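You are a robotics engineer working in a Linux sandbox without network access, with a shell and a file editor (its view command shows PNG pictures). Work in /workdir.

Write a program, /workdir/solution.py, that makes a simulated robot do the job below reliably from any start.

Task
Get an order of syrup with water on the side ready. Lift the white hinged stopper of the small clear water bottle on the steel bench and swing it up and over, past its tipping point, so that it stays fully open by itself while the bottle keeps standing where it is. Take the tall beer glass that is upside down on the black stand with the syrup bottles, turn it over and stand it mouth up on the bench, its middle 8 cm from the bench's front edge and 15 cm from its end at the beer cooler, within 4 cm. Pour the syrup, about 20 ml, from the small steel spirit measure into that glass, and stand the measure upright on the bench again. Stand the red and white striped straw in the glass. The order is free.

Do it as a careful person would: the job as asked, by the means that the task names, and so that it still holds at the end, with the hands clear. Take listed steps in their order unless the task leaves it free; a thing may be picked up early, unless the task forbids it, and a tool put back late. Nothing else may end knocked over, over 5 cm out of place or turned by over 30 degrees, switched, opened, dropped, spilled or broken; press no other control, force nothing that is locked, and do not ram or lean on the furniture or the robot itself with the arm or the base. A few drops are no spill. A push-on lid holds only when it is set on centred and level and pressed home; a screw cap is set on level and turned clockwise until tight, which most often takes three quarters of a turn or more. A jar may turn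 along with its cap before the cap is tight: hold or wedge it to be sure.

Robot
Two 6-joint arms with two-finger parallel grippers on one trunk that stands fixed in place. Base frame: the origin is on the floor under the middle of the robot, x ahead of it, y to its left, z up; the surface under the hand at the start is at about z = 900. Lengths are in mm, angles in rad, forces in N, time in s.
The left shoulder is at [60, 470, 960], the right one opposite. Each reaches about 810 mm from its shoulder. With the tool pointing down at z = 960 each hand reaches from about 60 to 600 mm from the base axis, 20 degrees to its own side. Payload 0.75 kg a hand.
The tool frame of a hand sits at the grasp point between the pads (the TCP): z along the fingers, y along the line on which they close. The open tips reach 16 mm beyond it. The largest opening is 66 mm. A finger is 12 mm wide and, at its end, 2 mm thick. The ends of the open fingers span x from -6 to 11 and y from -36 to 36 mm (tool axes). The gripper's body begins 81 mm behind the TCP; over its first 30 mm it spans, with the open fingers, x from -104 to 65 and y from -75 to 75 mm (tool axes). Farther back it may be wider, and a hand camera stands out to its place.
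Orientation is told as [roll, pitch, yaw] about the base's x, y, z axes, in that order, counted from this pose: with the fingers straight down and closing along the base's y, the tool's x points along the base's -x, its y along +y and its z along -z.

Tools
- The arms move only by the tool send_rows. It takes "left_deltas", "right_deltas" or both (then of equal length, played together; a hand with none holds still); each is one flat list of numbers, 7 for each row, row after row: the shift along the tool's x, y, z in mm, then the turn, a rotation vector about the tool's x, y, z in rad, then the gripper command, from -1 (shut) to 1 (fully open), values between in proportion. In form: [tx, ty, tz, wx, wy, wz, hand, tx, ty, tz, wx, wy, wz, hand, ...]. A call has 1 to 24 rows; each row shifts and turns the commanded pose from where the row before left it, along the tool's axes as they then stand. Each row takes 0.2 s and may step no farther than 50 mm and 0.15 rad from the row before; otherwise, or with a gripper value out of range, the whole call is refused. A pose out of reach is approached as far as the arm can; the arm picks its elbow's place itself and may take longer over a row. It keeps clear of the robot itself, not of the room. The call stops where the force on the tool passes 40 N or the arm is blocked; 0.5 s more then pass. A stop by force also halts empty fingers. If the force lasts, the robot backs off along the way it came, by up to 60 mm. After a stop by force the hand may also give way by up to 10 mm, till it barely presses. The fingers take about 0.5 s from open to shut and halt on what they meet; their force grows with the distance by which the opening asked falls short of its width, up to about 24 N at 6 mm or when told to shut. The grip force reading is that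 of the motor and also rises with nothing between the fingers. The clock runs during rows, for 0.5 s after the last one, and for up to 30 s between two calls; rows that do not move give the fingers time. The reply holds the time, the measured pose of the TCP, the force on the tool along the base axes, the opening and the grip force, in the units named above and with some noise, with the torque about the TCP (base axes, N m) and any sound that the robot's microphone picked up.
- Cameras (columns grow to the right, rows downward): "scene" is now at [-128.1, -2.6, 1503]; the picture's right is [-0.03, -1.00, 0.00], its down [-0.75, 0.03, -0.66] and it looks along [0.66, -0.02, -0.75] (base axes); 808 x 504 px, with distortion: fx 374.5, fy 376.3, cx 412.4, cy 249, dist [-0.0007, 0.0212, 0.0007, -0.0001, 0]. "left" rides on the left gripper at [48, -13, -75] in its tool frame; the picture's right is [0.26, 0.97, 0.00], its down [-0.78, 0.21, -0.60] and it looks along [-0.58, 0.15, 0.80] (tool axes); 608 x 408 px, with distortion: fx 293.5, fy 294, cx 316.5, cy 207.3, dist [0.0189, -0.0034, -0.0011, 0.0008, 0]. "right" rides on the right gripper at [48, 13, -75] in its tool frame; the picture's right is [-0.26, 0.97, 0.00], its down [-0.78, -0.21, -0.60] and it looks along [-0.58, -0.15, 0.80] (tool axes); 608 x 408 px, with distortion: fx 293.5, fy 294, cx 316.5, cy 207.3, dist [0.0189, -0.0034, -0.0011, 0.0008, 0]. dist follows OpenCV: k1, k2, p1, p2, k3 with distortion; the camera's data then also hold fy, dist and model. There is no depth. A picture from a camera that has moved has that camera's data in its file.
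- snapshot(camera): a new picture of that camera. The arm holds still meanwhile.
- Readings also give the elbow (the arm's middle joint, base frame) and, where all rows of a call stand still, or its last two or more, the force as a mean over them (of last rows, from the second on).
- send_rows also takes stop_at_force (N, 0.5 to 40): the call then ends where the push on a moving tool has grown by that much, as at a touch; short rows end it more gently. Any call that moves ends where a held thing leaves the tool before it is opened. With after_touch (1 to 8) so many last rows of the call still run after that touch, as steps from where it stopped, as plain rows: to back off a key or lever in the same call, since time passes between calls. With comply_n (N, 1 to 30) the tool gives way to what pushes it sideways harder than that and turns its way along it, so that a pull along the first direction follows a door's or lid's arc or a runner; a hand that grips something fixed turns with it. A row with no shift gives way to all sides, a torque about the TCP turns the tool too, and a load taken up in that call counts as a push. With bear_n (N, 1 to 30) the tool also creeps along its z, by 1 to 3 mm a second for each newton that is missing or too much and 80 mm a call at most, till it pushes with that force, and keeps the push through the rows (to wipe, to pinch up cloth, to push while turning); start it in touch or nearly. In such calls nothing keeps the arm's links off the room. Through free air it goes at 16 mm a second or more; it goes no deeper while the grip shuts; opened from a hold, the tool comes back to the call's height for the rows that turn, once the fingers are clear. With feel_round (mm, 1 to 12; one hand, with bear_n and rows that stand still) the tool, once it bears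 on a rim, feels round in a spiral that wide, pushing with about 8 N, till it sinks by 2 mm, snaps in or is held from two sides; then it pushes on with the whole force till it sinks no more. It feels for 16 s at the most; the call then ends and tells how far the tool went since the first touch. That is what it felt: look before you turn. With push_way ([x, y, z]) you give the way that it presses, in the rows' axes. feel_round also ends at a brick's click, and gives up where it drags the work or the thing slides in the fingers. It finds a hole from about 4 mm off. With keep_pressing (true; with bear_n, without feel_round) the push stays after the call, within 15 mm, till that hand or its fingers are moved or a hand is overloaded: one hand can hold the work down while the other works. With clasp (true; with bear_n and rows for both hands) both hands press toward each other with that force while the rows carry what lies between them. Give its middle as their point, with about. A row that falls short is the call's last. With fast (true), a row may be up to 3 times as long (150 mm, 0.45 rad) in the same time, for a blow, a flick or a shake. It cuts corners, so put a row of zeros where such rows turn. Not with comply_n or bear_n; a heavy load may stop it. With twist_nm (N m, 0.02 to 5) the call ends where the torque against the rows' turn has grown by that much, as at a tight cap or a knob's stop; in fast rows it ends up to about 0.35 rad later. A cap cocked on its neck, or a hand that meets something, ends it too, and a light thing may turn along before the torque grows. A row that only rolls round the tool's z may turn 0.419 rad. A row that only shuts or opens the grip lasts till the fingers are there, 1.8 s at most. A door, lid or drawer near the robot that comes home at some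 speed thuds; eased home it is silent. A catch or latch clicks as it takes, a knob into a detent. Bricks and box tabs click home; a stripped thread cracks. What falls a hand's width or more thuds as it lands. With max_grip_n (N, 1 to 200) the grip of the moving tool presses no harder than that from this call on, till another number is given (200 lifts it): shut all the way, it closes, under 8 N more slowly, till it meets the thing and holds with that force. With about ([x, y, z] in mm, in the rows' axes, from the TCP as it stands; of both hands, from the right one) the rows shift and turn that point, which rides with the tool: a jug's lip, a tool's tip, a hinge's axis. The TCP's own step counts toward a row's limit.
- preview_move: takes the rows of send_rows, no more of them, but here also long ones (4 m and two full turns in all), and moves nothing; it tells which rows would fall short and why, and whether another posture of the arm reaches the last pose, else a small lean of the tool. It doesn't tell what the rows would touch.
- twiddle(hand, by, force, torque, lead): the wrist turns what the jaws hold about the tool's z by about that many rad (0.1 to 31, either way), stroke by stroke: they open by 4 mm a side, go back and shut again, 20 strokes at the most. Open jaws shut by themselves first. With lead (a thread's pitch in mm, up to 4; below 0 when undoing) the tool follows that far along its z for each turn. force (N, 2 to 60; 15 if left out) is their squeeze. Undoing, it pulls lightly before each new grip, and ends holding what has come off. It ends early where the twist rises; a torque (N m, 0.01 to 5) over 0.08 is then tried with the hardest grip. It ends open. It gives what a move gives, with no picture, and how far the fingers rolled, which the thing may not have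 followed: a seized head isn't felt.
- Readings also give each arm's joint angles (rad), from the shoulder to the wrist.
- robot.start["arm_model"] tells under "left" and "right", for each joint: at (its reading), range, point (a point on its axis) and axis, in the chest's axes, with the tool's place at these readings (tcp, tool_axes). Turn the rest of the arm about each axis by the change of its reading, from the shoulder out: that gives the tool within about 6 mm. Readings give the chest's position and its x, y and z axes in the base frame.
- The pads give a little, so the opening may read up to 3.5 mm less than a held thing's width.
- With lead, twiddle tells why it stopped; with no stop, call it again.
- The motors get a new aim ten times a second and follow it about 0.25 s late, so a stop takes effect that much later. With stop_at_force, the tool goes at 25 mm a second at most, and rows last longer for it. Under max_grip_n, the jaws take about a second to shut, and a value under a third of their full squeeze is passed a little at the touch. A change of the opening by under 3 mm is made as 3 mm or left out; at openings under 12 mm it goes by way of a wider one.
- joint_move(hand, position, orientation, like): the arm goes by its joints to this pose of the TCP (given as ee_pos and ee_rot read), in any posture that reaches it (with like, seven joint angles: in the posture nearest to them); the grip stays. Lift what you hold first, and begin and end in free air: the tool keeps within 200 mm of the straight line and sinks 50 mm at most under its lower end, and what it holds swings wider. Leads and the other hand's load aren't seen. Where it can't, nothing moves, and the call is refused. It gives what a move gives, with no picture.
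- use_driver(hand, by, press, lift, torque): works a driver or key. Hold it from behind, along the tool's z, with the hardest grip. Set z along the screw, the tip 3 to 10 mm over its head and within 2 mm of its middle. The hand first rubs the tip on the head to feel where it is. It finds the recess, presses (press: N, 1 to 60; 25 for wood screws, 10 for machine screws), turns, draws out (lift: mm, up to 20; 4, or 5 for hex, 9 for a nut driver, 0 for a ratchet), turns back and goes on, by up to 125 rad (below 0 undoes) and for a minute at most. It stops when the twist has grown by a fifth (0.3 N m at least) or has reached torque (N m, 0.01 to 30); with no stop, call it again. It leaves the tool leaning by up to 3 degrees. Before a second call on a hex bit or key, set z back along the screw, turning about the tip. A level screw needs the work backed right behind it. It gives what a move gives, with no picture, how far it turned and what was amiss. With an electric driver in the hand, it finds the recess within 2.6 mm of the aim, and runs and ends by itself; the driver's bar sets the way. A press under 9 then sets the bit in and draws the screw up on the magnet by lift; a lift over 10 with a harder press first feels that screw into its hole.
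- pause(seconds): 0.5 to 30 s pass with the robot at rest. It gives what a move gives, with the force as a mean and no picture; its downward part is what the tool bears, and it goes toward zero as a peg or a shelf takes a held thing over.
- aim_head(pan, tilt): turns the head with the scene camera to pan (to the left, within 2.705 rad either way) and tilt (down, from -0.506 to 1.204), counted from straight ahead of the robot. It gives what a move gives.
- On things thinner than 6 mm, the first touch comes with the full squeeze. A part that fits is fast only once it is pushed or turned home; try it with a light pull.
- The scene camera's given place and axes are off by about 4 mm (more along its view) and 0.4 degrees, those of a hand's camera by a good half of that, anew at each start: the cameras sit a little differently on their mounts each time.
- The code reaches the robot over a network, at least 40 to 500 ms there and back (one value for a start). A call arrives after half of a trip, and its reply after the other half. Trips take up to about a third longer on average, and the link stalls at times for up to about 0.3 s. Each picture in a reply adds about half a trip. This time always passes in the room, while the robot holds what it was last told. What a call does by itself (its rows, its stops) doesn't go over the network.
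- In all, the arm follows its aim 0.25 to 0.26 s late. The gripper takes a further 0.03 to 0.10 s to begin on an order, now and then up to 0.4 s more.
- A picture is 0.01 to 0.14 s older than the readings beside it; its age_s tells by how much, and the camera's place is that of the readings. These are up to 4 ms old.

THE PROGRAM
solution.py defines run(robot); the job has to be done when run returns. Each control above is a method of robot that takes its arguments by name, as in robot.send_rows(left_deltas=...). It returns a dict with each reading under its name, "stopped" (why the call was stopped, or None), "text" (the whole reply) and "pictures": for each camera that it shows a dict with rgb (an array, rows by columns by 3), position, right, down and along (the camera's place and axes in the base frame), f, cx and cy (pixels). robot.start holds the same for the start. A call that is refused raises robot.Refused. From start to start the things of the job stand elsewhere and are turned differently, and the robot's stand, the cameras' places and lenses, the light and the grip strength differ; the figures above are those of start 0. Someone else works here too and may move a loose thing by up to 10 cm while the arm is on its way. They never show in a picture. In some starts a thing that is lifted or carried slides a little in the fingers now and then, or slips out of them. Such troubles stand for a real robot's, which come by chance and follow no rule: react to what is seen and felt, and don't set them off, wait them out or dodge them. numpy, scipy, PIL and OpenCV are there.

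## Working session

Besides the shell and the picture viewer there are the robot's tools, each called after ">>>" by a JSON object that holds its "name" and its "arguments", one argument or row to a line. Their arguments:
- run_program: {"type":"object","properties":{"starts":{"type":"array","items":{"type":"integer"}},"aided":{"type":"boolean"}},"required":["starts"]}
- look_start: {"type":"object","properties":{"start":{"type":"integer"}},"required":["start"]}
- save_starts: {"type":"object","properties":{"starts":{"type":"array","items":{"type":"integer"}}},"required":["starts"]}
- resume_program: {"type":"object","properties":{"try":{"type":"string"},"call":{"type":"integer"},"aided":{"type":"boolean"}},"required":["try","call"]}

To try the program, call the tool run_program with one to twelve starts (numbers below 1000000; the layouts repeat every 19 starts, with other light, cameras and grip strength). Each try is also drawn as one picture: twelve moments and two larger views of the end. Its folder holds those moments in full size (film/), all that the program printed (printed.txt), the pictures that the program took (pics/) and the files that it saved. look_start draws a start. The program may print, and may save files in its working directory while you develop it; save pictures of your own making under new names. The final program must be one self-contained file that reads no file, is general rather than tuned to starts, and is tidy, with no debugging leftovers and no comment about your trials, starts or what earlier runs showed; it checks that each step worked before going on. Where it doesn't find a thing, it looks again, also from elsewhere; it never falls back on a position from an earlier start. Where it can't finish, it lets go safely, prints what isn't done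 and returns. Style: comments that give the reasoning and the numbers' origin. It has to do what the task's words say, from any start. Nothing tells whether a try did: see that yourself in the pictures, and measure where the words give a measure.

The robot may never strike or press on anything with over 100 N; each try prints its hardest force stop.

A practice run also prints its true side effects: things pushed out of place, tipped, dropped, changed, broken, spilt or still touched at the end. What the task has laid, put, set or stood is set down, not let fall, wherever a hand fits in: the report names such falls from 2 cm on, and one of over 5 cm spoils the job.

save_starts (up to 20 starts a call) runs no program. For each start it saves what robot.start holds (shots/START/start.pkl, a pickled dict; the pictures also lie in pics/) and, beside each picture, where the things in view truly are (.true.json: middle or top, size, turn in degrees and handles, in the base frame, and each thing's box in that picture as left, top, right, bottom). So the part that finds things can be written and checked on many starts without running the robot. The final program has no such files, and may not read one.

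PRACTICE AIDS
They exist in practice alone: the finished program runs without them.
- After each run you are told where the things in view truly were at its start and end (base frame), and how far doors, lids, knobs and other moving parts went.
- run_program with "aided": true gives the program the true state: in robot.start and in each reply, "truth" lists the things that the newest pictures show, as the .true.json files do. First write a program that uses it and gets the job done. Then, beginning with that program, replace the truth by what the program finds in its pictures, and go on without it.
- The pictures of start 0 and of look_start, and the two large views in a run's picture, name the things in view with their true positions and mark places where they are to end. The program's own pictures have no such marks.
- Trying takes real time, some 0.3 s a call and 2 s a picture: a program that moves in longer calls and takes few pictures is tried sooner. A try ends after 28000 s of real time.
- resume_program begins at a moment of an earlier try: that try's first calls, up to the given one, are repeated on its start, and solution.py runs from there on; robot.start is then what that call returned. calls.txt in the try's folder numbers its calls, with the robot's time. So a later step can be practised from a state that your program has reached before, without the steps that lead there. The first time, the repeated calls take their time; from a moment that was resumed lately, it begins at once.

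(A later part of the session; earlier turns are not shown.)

```bash
cd /workdir; sed -n 1470,1907p solution.py
```

```text
    first, shut = job.opening - 25, job.opening < 45
    options = []
    for slant in (0, 10, 20, 30):
        poses = [pushing_pose(job, angle, slant) for angle in np.linspace(first, FULLY_OPEN + 10, 9)]
        merit, path = room.rate(right, [back(poses[0], 70)] + poses + [back(poses[-1], 70)], 0, BOTTLE + ("other arm",))
        if path:  # a nearly straight elbow trails and sags more
            options.append((merit - slant / 5 - 30 * max(0.0, 0.8 - np.min(path, 0)[2]), slant, path[0]))
    slant, pusher = pick_best(options, 0, "push the stopper")
    if shut:
        options = []
        for hold_slant in (25, 15, 35, 5, 45):
            hold = holding_pose(job, hold_slant)
            merit, path = room.rate(left, [back(hold, 80), hold], FULL_GAP, BOTTLE + ("other arm",))
            options.append((merit - abs(hold_slant - 25) / 5, hold_slant, path))
        hold_slant, path = pick_best(options, 0, "hold the bottle")
        room.travel(left, path[0])
    room.travel(right, pusher)
    job.check_bottle(job.look("scene", "right"))
    if shut:
        left.go(*back(holding_pose(job, hold_slant), 50))
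        job.check_bottle(job.look("scene", "right"))
        left.go(*holding_pose(job, hold_slant), speed=40)
        if not 38 < left.set_gap(0, 15, 5) < 52:  # the neck is 45 thick there
            raise Trouble(f"the fingers shut to {left.gap} mm, so not on the bottle's neck")
    right.set_gap(0)
    right.go(*back(pushing_pose(job, first, slant), 40))
    right.line(*pushing_pose(job, first, slant), 40)
    angle = first + 15
    right.line(*pushing_pose(job, angle, slant), 25)
    if shut:
        right.sweep([pushing_pose(job, a, slant) for a in angle + (55 - angle) * ease(24)], learn=0)
        left.release()
        left.line(*back(holding_pose(job, hold_slant), 80), 50)
        angle = 55
    # 6 degrees beyond its rest are 5 mm: enough for the arm's errors, too little to tip the bottle.
    right.sweep([pushing_pose(job, a, slant) for a in angle + (FULLY_OPEN + 6 - angle) * ease(24)], learn=0)
    # The fingers first draw off level; going straight back up, they would drag it along by some degrees.
    right.line(right.pose()[0] + 10 * job.swing, speed=15)
    clear = pushing_pose(job, FULLY_OPEN - 13, slant)
    right.line(*clear, 25)
    right.line(*back(clear, 80), 60)
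    right.release()
    job.opening = FULLY_OPEN


# --- The glass -----------------------------------------------------------------------------

GLASS_GOAL = np.array([80.0, -150.0, 0.0])  # from the bench's corner: the task's 8 and 15 cm
GLASS_AT_EDGE = [(x, y, 0) for x in (50, 35) for y in (-150, -90, -210)]
FLIP = np.array([-10.0, -30.0, 205.0])  # where there is room to turn it over, above the measure's height


def take_from_stand(job):
    """Takes the glass with the camera underneath, so that this is on top once the glass is turned."""
    arm, room = job.left, job.room
    for yaw, down in ((50, 35), (35, 50), (65, 25)):
        tool = aim(yaw, down)
        with suppress(Trouble):
            job.reach(arm, job.corner + [278, 161, 120] - 110 * tool[:, 2], tool)  # the free part of the stand
        view, = job.look("left")
        foot, score = GLASS.find([view], job.stand_places(), -UP)
        if score >= 0.38:  # from so near, it scores about 0.55
            break
    else:
        raise Trouble("the glass doesn't show on the stand")
    # At a fixed height its rings can be missed, and then the syrup bottle's edge passes for its wall.
    foot[:2] = GLASS.refine(view, foot, -UP)[0][:2]
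    job.glass = foot
    job.mark()
    options = []
    for yaw in range(10, 66, 5):
        grasp = GLASS.grasp(foot, -UP, aim(yaw, -4))  # 4 degrees up suit the wrist once it is turned
        merit, path = room.rate(arm, [back(grasp, 90), grasp, raised(grasp, 25), raised(back(grasp, 110), 65)],
                                GLASS.opening, ("glass",))
        options.append((merit, grasp[1], path))
    tool, path = pick_best(options, -2, "take the glass")
    room.travel(arm, path[0])
    job.glass_taken = True
    pick_up(job, arm, GLASS, foot, -UP, tool)
    arm.line(*raised(back(arm.pose(), 110), 40), 100)
    # The wrist keeps its bend on the way out; the half turn is then a roll in free air.
    path = room.rate(arm, [(job.corner + FLIP, aim(10, 0))], arm.gap, near=arm.joints)[1]
    if path:
        room.travel(arm, path[0])
    job.reach(arm, job.corner + FLIP, aim(10, 0, 180))


def take_from_bench(job):
    arm, options = job.left, []
    for yaw in range(-75, 31, 15):
        grasp = GLASS.grasp(job.glass, UP, aim(yaw, 4, 180))
        merit, path = job.room.rate(arm, [back(grasp, 90), grasp, raised(grasp, 30)], GLASS.opening, ("glass",))
        options.append((merit - abs(yaw) / 30, grasp[1], path))
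    tool, path = pick_best(options, 0, "take the glass")
    job.room.travel(arm, path[0])
    pick_up(job, arm, GLASS, job.glass, UP, tool)


def put_glass(job, places):
    """If it has slid in the fingers, it may first have to stand at the edge, which the hand can overhang."""
    job.glass = put_down(job, job.left, [*places, *job.corner + GLASS_AT_EDGE], range(-60, 46, 15))
    job.glass_up = True
    job.mark()


def stand_glass(job):
    if not job.poured and "measure" not in job.unseen:
        make_room(job)
    if job.glass_up:
        take_from_bench(job)
    else:
        take_from_stand(job)
    # If the straw or the measure is in the way, part of the 4 cm that are allowed is used.
    put_glass(job, [job.corner + GLASS_GOAL + reach * heading(yaw)
                    for reach in (0, 15, 28) for yaw in (range(0, 360, 45) if reach else [0])])


# --- The syrup -----------------------------------------------------------------------------

MEASURE_PITCH = 33.0  # much flatter, and the hand's camera would touch the bench
LAST_LOOK = 25.0      # degrees of tilt at which the syrup is still short of the lip
POUR_SLACK = 8.0      # a smaller slide is just allowed for: the glass's mouth has a radius of 27
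# Free places for the measure, from the bench's corner. At the last two the hand overhangs an
# edge, so they will do even when the measure has slid and the hand must lie flat.
MEASURE_PLACES = [(185, -85, 0), (150, -60, 0), (215, -70, 0), (60, -50, 0), (170, -42, 0), (40, -60, 0)]


def measure_grasps(room, arm, foot):
    """Ways to take the measure and lift it over the glass, as (merit, tool axes, joints before it)."""
    options, skip = [(0.0, None, None)], ("measure", "bench", "other arm")
    for yaw in range(-120, 61, 10):
        grasp = MEASURE.grasp(foot, UP, aim(yaw, MEASURE_PITCH))
        merit, path = room.rate(arm, [back(grasp, 75), grasp], MEASURE.opening, skip)
        if merit > 0:
            lift = room.rate(arm, [grasp, raised(grasp, 175)], 25, skip, path[-1])[0]
            options.append((min(merit, lift), grasp[1], path[0]))
    return options


def freedom(job, measure, glass):
    """The clearance with which the hand could take the measure, with it and the glass at these places."""
    room = job.room.having("glass", glass, 32, GLASS.height)
    return max(option[0] for option in measure_grasps(room, job.left, measure))


def take_measure(job):
    tool, joints = pick_best(measure_grasps(job.room, job.left, job.measure), 3, "take the measure")
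    job.room.travel(job.left, joints)
    if np.linalg.norm(MEASURE.spot(job.look("left")[0], job.measure, UP) - job.measure) > MOVED:
        raise Trouble("the measure isn't where it was")
    pick_up(job, job.left, MEASURE, job.measure, UP, tool)


def put_measure(job, places=None):
    """Unless told where, it goes back to its place if the hand has room there."""
    places = places or [job.measure, *job.corner + MEASURE_PLACES]
    yaw = yaw_of(job.left.pose(job.left.trail[0])[1][:, 2])
    job.measure = put_down(job, job.left, places, [yaw, *range(-100, 21, 20)])
    job.mark()


def make_room(job):
    """Moves the measure if the hand couldn't get at it once the glass stands in its place."""
    goal = job.corner + GLASS_GOAL
    now = freedom(job, job.measure, goal)
    if now < 14:
        places = [place for place in job.corner + MEASURE_PLACES if freedom(job, place, goal) >= 14]
        if places:
            take_measure(job)
            put_measure(job, places)


def clear_glass(job):
    """Stands the glass aside, where someone has put the measure too close to it."""
    places = [job.corner + [x, y, 0] for x in (50, 110) for y in (-50, -240, -300, -380, -450)]
    places = [place for place in places if freedom(job, job.measure, place) >= 6]
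    if not places:
        raise Trouble("there is no clear way to take the measure")
    take_from_bench(job)
    put_glass(job, places)


def pouring_poses(job, yaw, side, tilts):
    """The hand's poses at these tilts, for pouring at side degrees from the fingers' direction.

    The lip stays 8 short of the glass's middle, and sinks as soon as the measure's foot and the
    fingers have swung clear of the rim.
    """
    way, upright = heading(yaw + side), level(yaw, job.left.axis)
    lip = job.left.foot + upright.T @ (MEASURE.height * UP + MEASURE.radii[-1] * way)
    poses = []
    for tilt in tilts:
        tool = turn(cross(UP, way) * np.radians(tilt)) @ upright
        height = GLASS.height + np.interp(tilt, [0, 15, 30, 45, 65], [113, 108, 68, 38, 20])
        poses.append((job.glass + height * UP - 8 * way - tool @ lip, tool))
    return poses


def bring_over_glass(job):
    """Carries the measure upright to where the pouring begins; returns yaw and side for it."""
    arm, now, options = job.left, job.left.pose(), []
    for yaw, side in ((-10, 45), (-30, 45), (-50, 45), (10, 45), (-50, -45), (-70, -45), (-90, -45)):
        poses = pouring_poses(job, yaw, side, range(0, 121, 15))
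        lifted = raised(now, max(0.0, poses[0][0][2] - now[0][2]))
        merit, _ = job.room.rate(arm, [now, lifted] + poses, arm.gap, ("bench",), arm.joints, load=NO_LOAD)
        options.append((merit - angle_between(poses[0][1][:, 1], now[1][:, 1]) / 40, yaw, side, lifted, poses[0]))
    yaw, side, lifted, over = pick_best(options, 0, "pour")
    arm.line(*lifted, 70)
    arm.go(*over, speed=80, within=2)
    return yaw, side


def pour_syrup(job):
    arm = job.left
    if freedom(job, job.measure, job.glass) < 6:
        clear_glass(job)
    take_measure(job)
    job.regard(arm)
    for _ in range(5):
        yaw, side = bring_over_glass(job)
        job.check_glass(job.look("scene", "right"))
        if job.regard(arm, POUR_SLACK):
            continue
        poses = pouring_poses(job, yaw, side, [0, *LAST_LOOK * ease(12)])
        arm.sweep(poses)
        if not job.regard(arm, POUR_SLACK):
            break
        arm.sweep(poses[::-1])
    else:
        raise Trouble("the measure keeps sliding in the fingers")
    arm.sweep(pouring_poses(job, yaw, side, LAST_LOOK + (115 - LAST_LOOK) * ease(40)))
    arm.sweep(pouring_poses(job, yaw, side, [115] * 15))  # 3 s for it to drain
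    job.poured = True
    arm.sweep(pouring_poses(job, yaw, side, 115 - 115 * ease(30)))
    put_measure(job)


# --- The straw -----------------------------------------------------------------------------

STRAW_FORCE = 8.0  # more would crush the paper
STRAW_DEPTH = GLASS.height - GLASS_FLOOR - 5  # it is let go 5 over the glass's floor
# Grips as (lean away from the straw, roll). The second lot pinch it with a corner of the pads or
# show the camera less of it, so they are for when it lies close to the bottle or the glass.
STRAW_GRIPS = [[(0, 0), (15, 0), (-15, 0)],
               [(30, 0), (45, 0), (0, 180), (15, 180), (-15, 180), (30, 180), (45, 180)]]


def inserting_poses(job, foot, axis, yaw, depths):
    """The hand's poses for the straw's foot at these depths under the rim; foot and axis are in tool axes.

    The straw passes through the middle of the mouth. It enters at a slant, which spares the arm
    60 of its reach, and straightens so that its foot stays within 9 of the glass's axis.
    """
    poses = []
    for depth in depths:
        slant = min(np.radians(20), np.arctan2(9, depth))
        tool = level(yaw, axis, np.degrees(slant))
        tip = job.glass + (GLASS.height - depth) * UP + max(depth, 0) * np.tan(slant) * heading(yaw)
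        poses.append((tip - tool @ foot, tool))
    return poses


def insertion(job, arm, foot, axis):
    """The best heading for putting the straw in, as (merit, yaw, joints over the glass)."""
    options = [(-np.inf, None, None)]
    for yaw in yaw_of(job.glass - arm.model_points[1]) + np.array([-25, -15, -35, 15, 25, 35]):
        poses = inserting_poses(job, foot, axis, yaw, [-35, 0, 25, 60, 100, STRAW_DEPTH])
        merit, path = job.room.rate(arm, poses + [back(poses[-1], 60)], STRAW.opening, ("other arm",), load=NO_LOAD)
        if path:  # a nearly straight elbow trails and sags more, and has no reach left for corrections
            options.append((merit - 80 * max(0.0, 0.9 - np.min(path, 0)[2]), yaw, path[0]))
    return max(options, key=lambda option: option[0])


def straw_grasp(middle, axis, lean, roll):
    """The pose with the fingertips on the bench, astride the straw near the end that axis points to."""
    return STRAW.grasp(middle - STRAW.height / 2 * axis, axis, aim(yaw_of(-axis), 90 - lean, roll))


def plan_straw(job):
    """The hand, the end and the grip with the most room for taking the straw and for putting it in.

    Leaning takes up to a third off a grip's merit, but never rules it out. Each earlier try of a
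    grip halves its merit, so that what has failed isn't just repeated.
    """
    (middle, way), options = job.straw, []
    for grips in STRAW_GRIPS:
        for arm, grip in product((job.right, job.left), grips):
            place, tool = straw_grasp(middle, way, *grip)
            later = insertion(job, arm, tool.T @ (middle - STRAW.height / 2 * way - place), tool.T @ way)[0]
            for axis in (way, -way):
                grasp = straw_grasp(middle, axis, *grip)
                merit, path = job.room.rate(arm, [raised(grasp, 60), grasp], STRAW.opening, ("bench", "straw"))
                merit = min(merit, later + 8) * (1 - abs(grip[0]) / 150)
                options.append((merit / 2 ** job.straw_tries[arm.side, grip], arm, axis, grip, path))
        if max(option[0] for option in options) >= 8:
            break
    return pick_best(options, 0, "take the straw")


def take_straw(job):
    middle, (arm, axis, grip, path) = job.straw[0], plan_straw(job)
    job.straw_tries[arm.side, grip] += 1
    arm.set_gap(STRAW.opening)
    job.room.travel(arm, path[0])
    arm.line(*raised(straw_grasp(middle, axis, *grip), 20), 50)
    seen, way, score = find_lying_straw(job.look("scene", arm.side), job.corner)
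    way *= np.sign(way @ axis)
    if score < SIGHTED["straw"] or np.linalg.norm(seen - middle) > MOVED or angle_between(way, axis) > 10:
        raise Trouble("the straw isn't where it was")
    grasp = straw_grasp(seen, way, *grip)
    if grasp[0][0] > job.corner[0] + 5 and grasp[0][1] < job.corner[1] - 5:
        arm.touch_down(*raised(grasp, 6 * abs(grasp[1][2, 0])), 8)  # leaning tips, 12 wide, meet it by a corner
    else:  # the end overhangs; only the fingertips meet, so any deeper the straw would be squeezed out
        arm.touch_down(*raised(grasp, -2), 0)
    for _ in range(5):  # the light grip can't drag the tips over the bench, so the hand eases off till they shut
        if arm.set_gap(0, STRAW_FORCE, 5) <= STRAW.gaps[1]:
            break
        arm.line(*raised(arm.pose(), 0.7), 10, learn=0)
    arm.take(STRAW, seen - STRAW.height / 2 * way, way, STRAW_FORCE)
    arm.line(*raised(arm.pose(), 60), 60)
    return arm


def watch_straw(arm, views):
    """Sees from the side how the straw lies in the fingers; tells whether it has slid."""
    before = arm.foot
    foot, axis, score = find_held_straw(views, *arm.held(), arm.pose()[1])
    if score >= SIGHTED["straw"]:
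        arm.hold(STRAW, foot, axis)
    return np.linalg.norm(arm.foot - before) > 10


def stand_straw(job):
    """The holding hand hides the straw from its own camera and the scene's, so the other hand watches."""
    arm = take_straw(job)
    watcher, side = (job.left, -1) if arm is job.right else (job.right, 1)
    yaw, joints = pick_best([insertion(job, arm, arm.foot, arm.axis)], -5, "put the straw in")
    job.room.travel(arm, joints)
    with suppress(Trouble):  # its lookout shows the straw too, only less squarely
        yaws = yaw + side * np.array([90, 70, 110, 50])
        job.point_camera(watcher, job.glass + 190 * UP, 290, yaws, [(15, 180), (50, 0)])
    for _ in range(5):
        views = job.look(watcher.side, "scene")
        slid = watch_straw(arm, views[:1])
        job.check_glass(views)
        arm.go(*inserting_poses(job, arm.foot, arm.axis, yaw, [-20])[0], speed=40, within=2)
        if slid:
            continue
        poses = inserting_poses(job, arm.foot, arm.axis, yaw, -20 + (STRAW_DEPTH + 20) * ease(28))
        arm.sweep(poses)
        watch_straw(arm, job.look(watcher.side))
        if np.linalg.norm((arm.held()[0] - job.glass)[:2]) < GLASS.radii[0]:
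            break
        arm.sweep(poses[::-1])
    else:
        raise Trouble("the straw doesn't go into the glass")
    arm.release(STRAW.opening)
    arm.line(*back(arm.pose(), 60), 50)
    arm.release()
    job.straw_in = True


# --- The whole order -----------------------------------------------------------------------

TRIES = 5  # for each step; things that are moved or slide can cost two or three


def put_back(job, arm):
    """Takes the held thing back the way it came, higher by as much as it has slid down."""
    if arm.thing is not STRAW:
        job.regard(arm)
    tcp, tool = arm.pose(arm.trail[0])
    higher = max(0.0, (arm.origin - tcp - tool @ arm.foot)[2])
    for joints in arm.trail[:0:-1]:
        if np.linalg.norm(arm.pose(joints)[0] - tcp) > 15:
            over = arm.solve(*raised(arm.pose(joints), higher), joints)
            arm.swing(joints if over is None else over)
    arm.touch_down(tcp + higher * UP, tool, 20)


def let_go(job, arm):
    """Puts down what the hand holds, and draws the hand out from among the things."""
    with suppress(Trouble):
        if arm.thing is MEASURE:
            put_measure(job)
        elif arm.thing is GLASS and arm.held()[1][2] > 0.5:
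            put_glass(job, [])
    if arm.thing:
        put_back(job, arm)
    if arm.gap > 1.5:  # shut fingers may lie against the stopper, and are opened only once they are out
        arm.release(min(arm.gap + 30, FULL_GAP))
    if job.room.clearance(arm, [arm.joints], arm.gap) < 25:
        with suppress(Trouble):
            arm.line(*back(arm.pose(), 70), 50)
    arm.release()


def to_do(job):
    """What isn't so yet, each with the step that can bring it about as things stand, if there is one."""
    stopper, measure, straw = (name not in job.unseen for name in ("stopper", "measure", "straw"))
    # 32 of the 40 allowed leave 8 for errors in the corner and the glass.
    placed = job.glass_up and np.linalg.norm(job.glass - job.corner - GLASS_GOAL) < 32
    opened = stopper and job.opening >= FULLY_OPEN - 7  # its angle shows to about 3 degrees
    goals = [("the bottle's stopper is fully open", opened, stopper and open_stopper),
             ("the glass stands mouth up in its place", placed, stand_glass),
             ("the syrup is in the glass", job.poured and job.syrup_in,
              job.glass_up and measure and not job.straw_in and pour_syrup),
             ("the measure stands upright on the bench", measure, None),
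             ("the straw stands in the glass", job.straw_in, job.glass_up and straw and stand_straw)]
    return [(goal, step) for goal, met, step in goals if not met]


def run(robot):
    """Looks, does the first thing that is still to be done, and looks again.

    So each step is checked before the next, and what someone has moved meanwhile is put right.
    """
    job = Job(robot)
    tries = Counter()
    try:
        job.survey()
        while True:
            job.inspect()
            steps = [step for _, step in to_do(job) if step and tries[step] < TRIES]
            if not steps:
                break
            tries[steps[0]] += 1
            try:
                steps[0](job)
            except (Trouble, robot.Refused) as trouble:
                print(f"Breaking off {steps[0].__name__}: {trouble}.")
                for arm in job.arms.values():
                    let_go(job, arm)
            job.mark()
    except (Trouble, robot.Refused) as trouble:
        print(f"Giving up: {trouble}.")
    missing = [goal for goal, _ in to_do(job)]
    print("Not done: " + "; ".join(missing) + "." if missing else "The order is ready.")
```

>>> {"name": "run_program", "arguments": {
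  "starts": [258,259,260,261,262,263,264,265,266,267,268,269],
  "aided": false
}}

```text
start 258: the program ran to its end; ended at 411 s after 185 calls; force stops 0; side effects: none; picture: runs/051_start258/film.png
truly, at the start (base frame, mm): swing stopper middle [548.0, -20.0, 1143.0], turned to 0.0 degrees (shut 0.0, open 125.0); tall beer glass middle [638.0, 451.0, 979.0], turned 75.0 degrees; steel work bench top [720.0, -460.0, 900.0], turned -90.0 degrees; spirit measure middle [557.0, 175.0, 944.0], turned -104.0 degrees; paper straw middle [499.0, -156.0, 903.0], turned -39.0 degrees; black steel stand middle [834.0, 620.0, 450.0], turned -90.0 degrees; faceted tumbler middle [496.0, 601.0, 1021.0], turned -80.0 degrees; water flow lever middle [535.0, 563.0, 1274.0], turned to 80.0 degrees (shut 0.0, open 90.0); chilled water tap handle middle [503.0, 598.0, 1339.0], turned to 0.0 degrees (shut 0.0, open 48.0); beer flow lever middle [535.0, 648.0, 1274.0], turned to 80.0 degrees (shut 0.0, open 90.0); paper towel middle [519.0, 638.0, 971.0], its own corners [[446.0, 775.0, 973.0], [446.0, 519.0, 947.0], [592.0, 512.0, 950.0], [592.0, 775.0, 974.0]], 96% lying open; drip tray grid middle [519.0, 651.0, 970.0], turned -90.0 degrees; syrup bottle cap middle [716.0, 431.0, 1206.0], turned -48.0 degrees; bar spoon middle [635.0, -360.0, 904.0], turned -90.0 degrees; peach syrup bottle middle [716.0, 431.0, 1058.0], turned -48.0 degrees; braided beer hose middle [502.0, 512.0, 768.0]
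truly, at the end (base frame, mm): swing stopper middle [525.0, -14.0, 1088.0], turned to 125.0 degrees (shut 0.0, open 125.0); tall beer glass middle [438.0, 138.0, 979.0], turned 0.0 degrees; spirit measure middle [558.0, 174.0, 944.0], turned -101.0 degrees; paper straw middle [433.0, 129.0, 1010.0], turned 69.0 degrees; black steel stand middle [834.0, 620.0, 450.0], turned -90.0 degrees; small water bottle middle [552.0, -17.0, 1023.0], turned -95.0 degrees; water flow lever middle [535.0, 563.0, 1274.0], turned to 80.0 degrees (shut 0.0, open 90.0); syrup bottle cap middle [716.0, 431.0, 1206.0], turned -48.0 degrees; card reader cancel key middle [655.0, 206.0, 925.0], slid to -0.0 (shut 0.0, open 2.0); card reader zero key middle [657.0, 190.0, 925.0], slid to -0.0 (shut 0.0, open 2.0); card reader seven key middle [671.0, 208.0, 928.0], slid to -0.0 (shut 0.0, open 2.0); card reader enter key middle [659.0, 173.0, 925.0], slid to -0.0 (shut 0.0, open 2.0); card reader eight key middle [673.0, 192.0, 928.0], slid to -0.0 (shut 0.0, open 2.0); chilled water tap handle middle [503.0, 598.0, 1339.0], turned to 0.0 degrees (shut 0.0, open 48.0); card reader four key middle [687.0, 211.0, 931.0], slid to -0.0 (shut 0.0, open 2.0); peach syrup bottle middle [716.0, 431.0, 1058.0], turned -48.0 degrees
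truly, parts that move: swing stopper turns from 0 (shut) to 125 (open) degrees: 0 at the start, 0 to 125 on the way, 125 at the end; water flow lever turns from 0 (shut) to 90 (open) degrees: 80 at the start, 80 to 80 on the way, 80 at the end; chilled water tap handle turns from 0 (shut) to 48 (open) degrees: 0 at the start, 0 to 0 on the way, 0 at the end; beer flow lever turns from 0 (shut) to 90 (open) degrees: 80 at the start, 80 to 80 on the way, 80 at the end; beer tap handle turns from 0 (shut) to 48 (open) degrees: 0 at the start, 0 to 0 on the way, 0 at the end; card reader cancel key slides from 0 (shut) to 2 (open) mm: -0 at the start, -0 to -0 on the way, -0 at the end; card reader zero key slides from 0 (shut) to 2 (open) mm: -0 at the start, -0 to -0 on the way, -0 at the end; card reader enter key slides from 0 (shut) to 2 (open) mm: -0 at the start, -0 to -0 on the way, -0 at the end
The order is ready.

start 259: the program ran to its end; ended at 401 s after 188 calls; force stops 0; side effects: none; picture: runs/051_start259/film.png
truly, at the start (base frame, mm): swing stopper middle [498.0, -20.0, 1143.0], turned to 0.0 degrees (shut 0.0, open 125.0); tall beer glass middle [588.0, 451.0, 979.0], turned 75.0 degrees; steel work bench top [670.0, -460.0, 900.0], turned -90.0 degrees; spirit measure middle [466.0, 191.0, 944.0], turned -95.0 degrees; paper straw middle [371.0, -46.0, 903.0], turned 152.0 degrees; black steel stand middle [784.0, 620.0, 450.0], turned -90.0 degrees; water flow lever middle [485.0, 563.0, 1274.0], turned to 80.0 degrees (shut 0.0, open 90.0); faceted tumbler middle [446.0, 601.0, 1021.0], turned -80.0 degrees; chilled water tap handle middle [453.0, 598.0, 1339.0], turned to 0.0 degrees (shut 0.0, open 48.0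); paper towel middle [469.0, 638.0, 971.0], its own corners [[396.0, 775.0, 973.0], [396.0, 519.0, 947.0], [542.0, 512.0, 950.0], [542.0, 775.0, 974.0]], 96% lying open; drip tray grid middle [469.0, 651.0, 970.0], turned -90.0 degrees; syrup bottle cap middle [666.0, 431.0, 1206.0], turned -48.0 degrees; bar spoon middle [585.0, -360.0, 904.0], turned -90.0 degrees; peach syrup bottle middle [666.0, 431.0, 1058.0], turned -48.0 degrees; braided beer hose middle [452.0, 512.0, 768.0]; bucket bail middle [406.0, 645.0, 771.0], turned to -0.0 degrees (shut 0.0, open 170.0)
truly, at the end (base frame, mm): swing stopper middle [471.0, -23.0, 1088.0], turned to 125.0 degrees (shut 0.0, open 125.0); tall beer glass middle [385.0, 136.0, 979.0], turned -9.0 degrees; spirit measure middle [467.0, 191.0, 944.0], turned -98.0 degrees; paper straw middle [377.0, 130.0, 1010.0], turned -144.0 degrees; black steel stand middle [784.0, 620.0, 450.0], turned -90.0 degrees; small water bottle middle [497.0, -24.0, 1023.0], turned -92.0 degrees; syrup bottle cap middle [666.0, 431.0, 1206.0], turned -48.0 degrees; card reader cancel key middle [605.0, 206.0, 925.0], slid to -0.0 (shut 0.0, open 2.0); card reader zero key middle [607.0, 190.0, 925.0], slid to -0.0 (shut 0.0, open 2.0); card reader seven key middle [621.0, 208.0, 928.0], slid to -0.0 (shut 0.0, open 2.0); card reader enter key middle [609.0, 173.0, 925.0], slid to -0.0 (shut 0.0, open 2.0); chilled water tap handle middle [453.0, 598.0, 1339.0], turned to 0.0 degrees (shut 0.0, open 48.0); card reader eight key middle [623.0, 192.0, 928.0], slid to -0.0 (shut 0.0, open 2.0); card reader four key middle [637.0, 211.0, 931.0], slid to -0.0 (shut 0.0, open 2.0); peach syrup bottle middle [666.0, 431.0, 1058.0], turned -48.0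 degrees; card reader nine key middle [626.0, 176.0, 928.0], slid to -0.0 (shut 0.0, open 2.0)
truly, parts that move: swing stopper turns from 0 (shut) to 125 (open) degrees: 0 at the start, 0 to 125 on the way, 125 at the end; water flow lever turns from 0 (shut) to 90 (open) degrees: 80 at the start, 80 to 80 on the way, 80 at the end; chilled water tap handle turns from 0 (shut) to 48 (open) degrees: 0 at the start, 0 to 0 on the way, 0 at the end; bucket bail turns from 0 (shut) to 170 (open) degrees: -0 at the start, -0 to -0 on the way, -0 at the end; beer tap handle turns from 0 (shut) to 48 (open) degrees: 0 at the start, 0 to 0 on the way, 0 at the end; card reader cancel key slides from 0 (shut) to 2 (open) mm: -0 at the start, -0 to -0 on the way, -0 at the end; card reader zero key slides from 0 (shut) to 2 (open) mm: -0 at the start, -0 to -0 on the way, -0 at the end; card reader enter key slides from 0 (shut) to 2 (open) mm: -0 at the start, -0 to -0 on the way, -0 at the end
The order is ready.

start 260: the program ran to its end; ended at 455 s after 191 calls; force stops 0; side effects: none; picture: runs/051_start260/film.png
truly, at the start (base frame, mm): swing stopper middle [548.0, -20.0, 1143.0], turned to 0.0 degrees (shut 0.0, open 125.0); tall beer glass middle [638.0, 451.0, 979.0], turned 75.0 degrees; steel work bench top [720.0, -460.0, 900.0], turned -90.0 degrees; spirit measure middle [568.0, 199.0, 944.0], turned 0.0 degrees; paper straw middle [444.0, -39.0, 903.0], turned -123.0 degrees; black steel stand middle [834.0, 620.0, 450.0], turned -90.0 degrees; faceted tumbler middle [496.0, 601.0, 1021.0], turned -80.0 degrees; water flow lever middle [535.0, 563.0, 1274.0], turned to 80.0 degrees (shut 0.0, open 90.0); chilled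 water tap handle middle [503.0, 598.0, 1339.0], turned to 0.0 degrees (shut 0.0, open 48.0); beer flow lever middle [535.0, 648.0, 1274.0], turned to 80.0 degrees (shut 0.0, open 90.0); paper towel middle [519.0, 638.0, 971.0], its own corners [[446.0, 775.0, 973.0], [446.0, 519.0, 947.0], [592.0, 512.0, 950.0], [592.0, 775.0, 974.0]], 96% lying open; drip tray grid middle [519.0, 651.0, 970.0], turned -90.0 degrees; beer tap handle middle [503.0, 683.0, 1345.0], turned to 0.0 degrees (shut 0.0, open 48.0); syrup bottle cap middle [716.0, 431.0, 1206.0], turned -48.0 degrees; bar spoon middle [635.0, -360.0, 904.0], turned -90.0 degrees; peach syrup bottle middle [716.0, 431.0, 1058.0], turned -48.0 degrees
truly, at the end (base frame, mm): swing stopper middle [527.0, -15.0, 1088.0], turned to 125.0 degrees (shut 0.0, open 125.0); tall beer glass middle [440.0, 138.0, 979.0], turned -9.0 degrees; spirit measure middle [569.0, 201.0, 944.0], turned 20.0 degrees; paper straw middle [433.0, 132.0, 1010.0], turned -142.0 degrees; black steel stand middle [834.0, 620.0, 450.0], turned -90.0 degrees; small water bottle middle [553.0, -17.0, 1023.0], turned -95.0 degrees; syrup bottle cap middle [716.0, 431.0, 1206.0], turned -48.0 degrees; card reader cancel key middle [655.0, 206.0, 925.0], slid to -0.0 (shut 0.0, open 2.0); card reader zero key middle [657.0, 190.0, 925.0], slid to -0.0 (shut 0.0, open 2.0); card reader seven key middle [671.0, 208.0, 928.0], slid to -0.0 (shut 0.0, open 2.0); card reader enter key middle [659.0, 173.0, 925.0], slid to -0.0 (shut 0.0, open 2.0); chilled water tap handle middle [503.0, 598.0, 1339.0], turned to 0.0 degrees (shut 0.0, open 48.0); card reader eight key middle [673.0, 192.0, 928.0], slid to -0.0 (shut 0.0, open 2.0); card reader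 four key middle [687.0, 211.0, 931.0], slid to -0.0 (shut 0.0, open 2.0); peach syrup bottle middle [716.0, 431.0, 1058.0], turned -48.0 degrees; faceted tumbler middle [496.0, 601.0, 1021.0], turned -80.0 degrees
truly, parts that move: swing stopper turns from 0 (shut) to 125 (open) degrees: 0 at the start, 0 to 125 on the way, 125 at the end; water flow lever turns from 0 (shut) to 90 (open) degrees: 80 at the start, 80 to 80 on the way, 80 at the end; chilled water tap handle turns from 0 (shut) to 48 (open) degrees: 0 at the start, 0 to 0 on the way, 0 at the end; beer flow lever turns from 0 (shut) to 90 (open) degrees: 80 at the start, 80 to 80 on the way, 80 at the end; beer tap handle turns from 0 (shut) to 48 (open) degrees: 0 at the start, 0 to 0 on the way, 0 at the end; card reader zero key slides from 0 (shut) to 2 (open) mm: -0 at the start, -0 to -0 on the way, -0 at the end; card reader enter key slides from 0 (shut) to 2 (open) mm: -0 at the start, -0 to -0 on the way, -0 at the end; card reader eight key slides from 0 (shut) to 2 (open) mm: -0 at the start, -0 to -0 on the way, -0 at the end
The order is ready.

start 261: the program ran to its end; ended at 419 s after 182 calls; force stops 0; side effects: none; picture: runs/051_start261/film.png
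truly, at the start (base frame, mm): swing stopper middle [448.0, -70.0, 1143.0], turned to 0.0 degrees (shut 0.0, open 125.0); tall beer glass middle [538.0, 401.0, 979.0], turned 75.0 degrees; steel work bench top [620.0, -510.0, 900.0], turned -90.0 degrees; spirit measure middle [466.0, 134.0, 944.0], turned 64.0 degrees; paper straw middle [317.0, -212.0, 903.0], turned -164.0 degrees; black steel stand middle [733.0, 570.0, 450.0], turned -90.0 degrees; water flow lever middle [435.0, 513.0, 1274.0], turned to 80.0 degrees (shut 0.0, open 90.0); faceted tumbler middle [396.0, 551.0, 1021.0], turned -80.0 degrees; chilled water tap handle middle [403.0, 548.0, 1339.0], turned to 0.0 degrees (shut 0.0, open 48.0); paper towel middle [419.0, 588.0, 971.0], its own corners [[346.0, 725.0, 973.0], [346.0, 469.0, 947.0], [492.0, 462.0, 950.0], [492.0, 725.0, 974.0]], 96% lying open; drip tray grid middle [419.0, 601.0, 970.0], turned -90.0 degrees; syrup bottle cap middle [616.0, 381.0, 1206.0], turned -48.0 degrees; bar spoon middle [535.0, -410.0, 904.0], turned -90.0 degrees; peach syrup bottle middle [616.0, 381.0, 1058.0], turned -48.0 degrees; braided beer hose middle [402.0, 462.0, 768.0]; tongs middle [625.0, -486.0, 915.0], turned -90.0 degrees
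truly, at the end (base frame, mm): swing stopper middle [423.0, -71.0, 1088.0], turned to 125.0 degrees (shut 0.0, open 125.0); tall beer glass middle [342.0, 87.0, 979.0], turned -2.0 degrees; spirit measure middle [466.0, 134.0, 944.0], turned 66.0 degrees; paper straw middle [335.0, 79.0, 1010.0], turned -131.0 degrees; black steel stand middle [733.0, 570.0, 450.0], turned -90.0 degrees; small water bottle middle [450.0, -71.0, 1023.0], turned -90.0 degrees; syrup bottle cap middle [616.0, 381.0, 1206.0], turned -48.0 degrees; card reader cancel key middle [555.0, 156.0, 925.0], slid to -0.0 (shut 0.0, open 2.0); card reader zero key middle [557.0, 140.0, 925.0], slid to -0.0 (shut 0.0, open 2.0); card reader seven key middle [571.0, 158.0, 928.0], slid to -0.0 (shut 0.0, open 2.0); chilled water tap handle middle [403.0, 548.0, 1339.0], turned to 0.0 degrees (shut 0.0, open 48.0); card reader enter key middle [559.0, 123.0, 925.0], slid to -0.0 (shut 0.0, open 2.0); card reader eight key middle [573.0, 142.0, 928.0], slid to -0.0 (shut 0.0, open 2.0); peach syrup bottle middle [616.0, 381.0, 1058.0], turned -48.0 degrees; card reader four key middle [587.0, 161.0, 931.0], slid to -0.0 (shut 0.0, open 2.0); faceted tumbler middle [396.0, 551.0, 1021.0], turned -80.0 degrees
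truly, parts that move: swing stopper turns from 0 (shut) to 125 (open) degrees: 0 at the start, 0 to 125 on the way, 125 at the end; water flow lever turns from 0 (shut) to 90 (open) degrees: 80 at the start, 80 to 80 on the way, 80 at the end; chilled water tap handle turns from 0 (shut) to 48 (open) degrees: 0 at the start, 0 to 0 on the way, 0 at the end; beer tap handle turns from 0 (shut) to 48 (open) degrees: 0 at the start, 0 to 0 on the way, 0 at the end; top drawer slides from 0 (shut) to 475 (open) mm: 0 at the start, 0 to 0 on the way, 0 at the end; card reader enter key slides from 0 (shut) to 2 (open) mm: -0 at the start, -0 to -0 on the way, -0 at the end; card reader seven key slides from 0 (shut) to 2 (open) mm: -0 at the start, -0 to -0 on the way, -0 at the end; card reader eight key slides from 0 (shut) to 2 (open) mm: -0 at the start, -0 to -0 on the way, -0 at the end
The order is ready.

start 262: the program ran to its end; ended at 472 s after 211 calls; force stops 0; side effects: none; picture: runs/051_start262/film.png
truly, at the start (base frame, mm): swing stopper middle [448.0, -20.0, 1143.0], turned to 0.0 degrees (shut 0.0, open 125.0); tall beer glass middle [538.0, 451.0, 979.0], turned 75.0 degrees; steel work bench top [620.0, -460.0, 900.0], turned -90.0 degrees; spirit measure middle [460.0, 72.0, 944.0], turned 145.0 degrees; paper straw middle [297.0, -19.0, 903.0], turned 76.0 degrees; black steel stand middle [733.0, 620.0, 450.0], turned -90.0 degrees; faceted tumbler middle [396.0, 601.0, 1021.0], turned -80.0 degrees; paper towel middle [419.0, 638.0, 971.0], its own corners [[346.0, 775.0, 973.0], [346.0, 519.0, 947.0], [492.0, 512.0, 950.0], [492.0, 775.0, 974.0]], 96% lying open; drip tray grid middle [419.0, 651.0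, 970.0], turned -90.0 degrees; syrup bottle cap middle [616.0, 431.0, 1206.0], turned -48.0 degrees; peach syrup bottle middle [616.0, 431.0, 1058.0], turned -48.0 degrees; bar spoon middle [535.0, -360.0, 904.0], turned -90.0 degrees; syrup bottle cap middle [701.0, 432.0, 1206.0], turned -28.0 degrees; braided beer hose middle [402.0, 512.0, 768.0]; tongs middle [625.0, -436.0, 915.0], turned -90.0 degrees; strawberry syrup bottle middle [701.0, 432.0, 1058.0], turned -28.0 degrees
truly, at the end (base frame, mm): swing stopper middle [422.0, -23.0, 1088.0], turned to 125.0 degrees (shut 0.0, open 125.0); tall beer glass middle [343.0, 137.0, 979.0], turned -2.0 degrees; spirit measure middle [448.0, 202.0, 944.0], turned 160.0 degrees; paper straw middle [336.0, 131.0, 1009.0], turned 24.0 degrees; black steel stand middle [733.0, 620.0, 450.0], turned -90.0 degrees; small water bottle middle [449.0, -23.0, 1023.0], turned -91.0 degrees; syrup bottle cap middle [616.0, 431.0, 1206.0], turned -48.0 degrees; card reader cancel key middle [555.0, 206.0, 925.0], slid to -0.0 (shut 0.0, open 2.0); card reader zero key middle [557.0, 190.0, 925.0], slid to -0.0 (shut 0.0, open 2.0); card reader seven key middle [571.0, 208.0, 928.0], slid to -0.0 (shut 0.0, open 2.0); card reader enter key middle [559.0, 173.0, 925.0], slid to -0.0 (shut 0.0, open 2.0); card reader eight key middle [573.0, 192.0, 928.0], slid to -0.0 (shut 0.0, open 2.0); chilled water tap handle middle [403.0, 598.0, 1339.0], turned to 0.0 degrees (shut 0.0, open 48.0); card reader four key middle [587.0, 211.0, 931.0], slid to -0.0 (shut 0.0, open 2.0); peach syrup bottle middle [616.0, 431.0, 1058.0], turned -48.0 degrees; card reader nine key middle [576.0, 176.0, 928.0], slid to -0.0 (shut 0.0, open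 2.0)
truly, parts that move: swing stopper turns from 0 (shut) to 125 (open) degrees: 0 at the start, 0 to 125 on the way, 125 at the end; water flow lever turns from 0 (shut) to 90 (open) degrees: 80 at the start, 80 to 80 on the way, 80 at the end; chilled water tap handle turns from 0 (shut) to 48 (open) degrees: 0 at the start, 0 to 0 on the way, 0 at the end; card reader cancel key slides from 0 (shut) to 2 (open) mm: -0 at the start, -0 to -0 on the way, -0 at the end; card reader zero key slides from 0 (shut) to 2 (open) mm: -0 at the start, -0 to -0 on the way, -0 at the end; card reader enter key slides from 0 (shut) to 2 (open) mm: -0 at the start, -0 to -0 on the way, -0 at the end; card reader seven key slides from 0 (shut) to 2 (open) mm: -0 at the start, -0 to -0 on the way, -0 at the end; card reader eight key slides from 0 (shut) to 2 (open) mm: -0 at the start, -0 to -0 on the way, -0 at the end
The order is ready.

start 263: the program ran to its end; ended at 465 s after 216 calls; force stops 0; side effects: none; picture: runs/051_start263/film.png
truly, at the start (base frame, mm): swing stopper middle [448.0, -20.0, 1143.0], turned to 0.0 degrees (shut 0.0, open 125.0); tall beer glass middle [538.0, 451.0, 979.0], turned 75.0 degrees; steel work bench top [620.0, -460.0, 900.0], turned -90.0 degrees; spirit measure middle [487.0, 111.0, 944.0], turned -135.0 degrees; paper straw middle [297.0, -108.0, 903.0], turned -90.0 degrees; black steel stand middle [733.0, 620.0, 450.0], turned -90.0 degrees; water flow lever middle [435.0, 563.0, 1274.0], turned to 80.0 degrees (shut 0.0, open 90.0); faceted tumbler middle [396.0, 601.0, 1021.0], turned -80.0 degrees; paper towel middle [419.0, 638.0, 971.0], its own corners [[346.0, 775.0, 973.0],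 [346.0, 519.0, 947.0], [492.0, 512.0, 950.0], [492.0, 775.0, 974.0]], 96% lying open; drip tray grid middle [419.0, 651.0, 970.0], turned -90.0 degrees; syrup bottle cap middle [616.0, 431.0, 1206.0], turned -48.0 degrees; peach syrup bottle middle [616.0, 431.0, 1058.0], turned -48.0 degrees; bar spoon middle [535.0, -360.0, 904.0], turned -90.0 degrees; syrup bottle cap middle [701.0, 432.0, 1206.0], turned -28.0 degrees; braided beer hose middle [402.0, 512.0, 768.0]; tongs middle [625.0, -436.0, 915.0], turned -90.0 degrees
truly, at the end (base frame, mm): swing stopper middle [422.0, -21.0, 1088.0], turned to 125.0 degrees (shut 0.0, open 125.0); tall beer glass middle [335.0, 135.0, 979.0], turned -5.0 degrees; spirit measure middle [445.0, 201.0, 944.0], turned -133.0 degrees; paper straw middle [326.0, 129.0, 1010.0], turned -145.0 degrees; black steel stand middle [733.0, 620.0, 450.0], turned -90.0 degrees; small water bottle middle [449.0, -21.0, 1023.0], turned -91.0 degrees; syrup bottle cap middle [616.0, 431.0, 1206.0], turned -48.0 degrees; card reader cancel key middle [555.0, 206.0, 925.0], slid to -0.0 (shut 0.0, open 2.0); card reader zero key middle [557.0, 190.0, 925.0], slid to -0.0 (shut 0.0, open 2.0); card reader seven key middle [571.0, 208.0, 928.0], slid to -0.0 (shut 0.0, open 2.0); card reader enter key middle [559.0, 173.0, 925.0], slid to -0.0 (shut 0.0, open 2.0); card reader eight key middle [573.0, 192.0, 928.0], slid to -0.0 (shut 0.0, open 2.0); chilled water tap handle middle [403.0, 598.0, 1339.0], turned to 0.0 degrees (shut 0.0, open 48.0); card reader four key middle [587.0, 211.0, 931.0], slid to -0.0 (shut 0.0, open 2.0); card reader nine key middle [576.0, 176.0, 928.0], slid to -0.0 (shut 0.0, open 2.0); peach syrup bottle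 middle [616.0, 431.0, 1058.0], turned -48.0 degrees
truly, parts that move: swing stopper turns from 0 (shut) to 125 (open) degrees: 0 at the start, 0 to 125 on the way, 125 at the end; water flow lever turns from 0 (shut) to 90 (open) degrees: 80 at the start, 80 to 80 on the way, 80 at the end; chilled water tap handle turns from 0 (shut) to 48 (open) degrees: 0 at the start, 0 to 0 on the way, 0 at the end; beer tap handle turns from 0 (shut) to 48 (open) degrees: 0 at the start, 0 to 0 on the way, 0 at the end; card reader cancel key slides from 0 (shut) to 2 (open) mm: -0 at the start, -0 to -0 on the way, -0 at the end; card reader zero key slides from 0 (shut) to 2 (open) mm: -0 at the start, -0 to -0 on the way, -0 at the end; card reader enter key slides from 0 (shut) to 2 (open) mm: -0 at the start, -0 to -0 on the way, -0 at the end; card reader seven key slides from 0 (shut) to 2 (open) mm: -0 at the start, -0 to -0 on the way, -0 at the end
The order is ready.

start 264: the program ran to its end; ended at 499 s after 208 calls; force stops 0; side effects: none; picture: runs/051_start264/film.png
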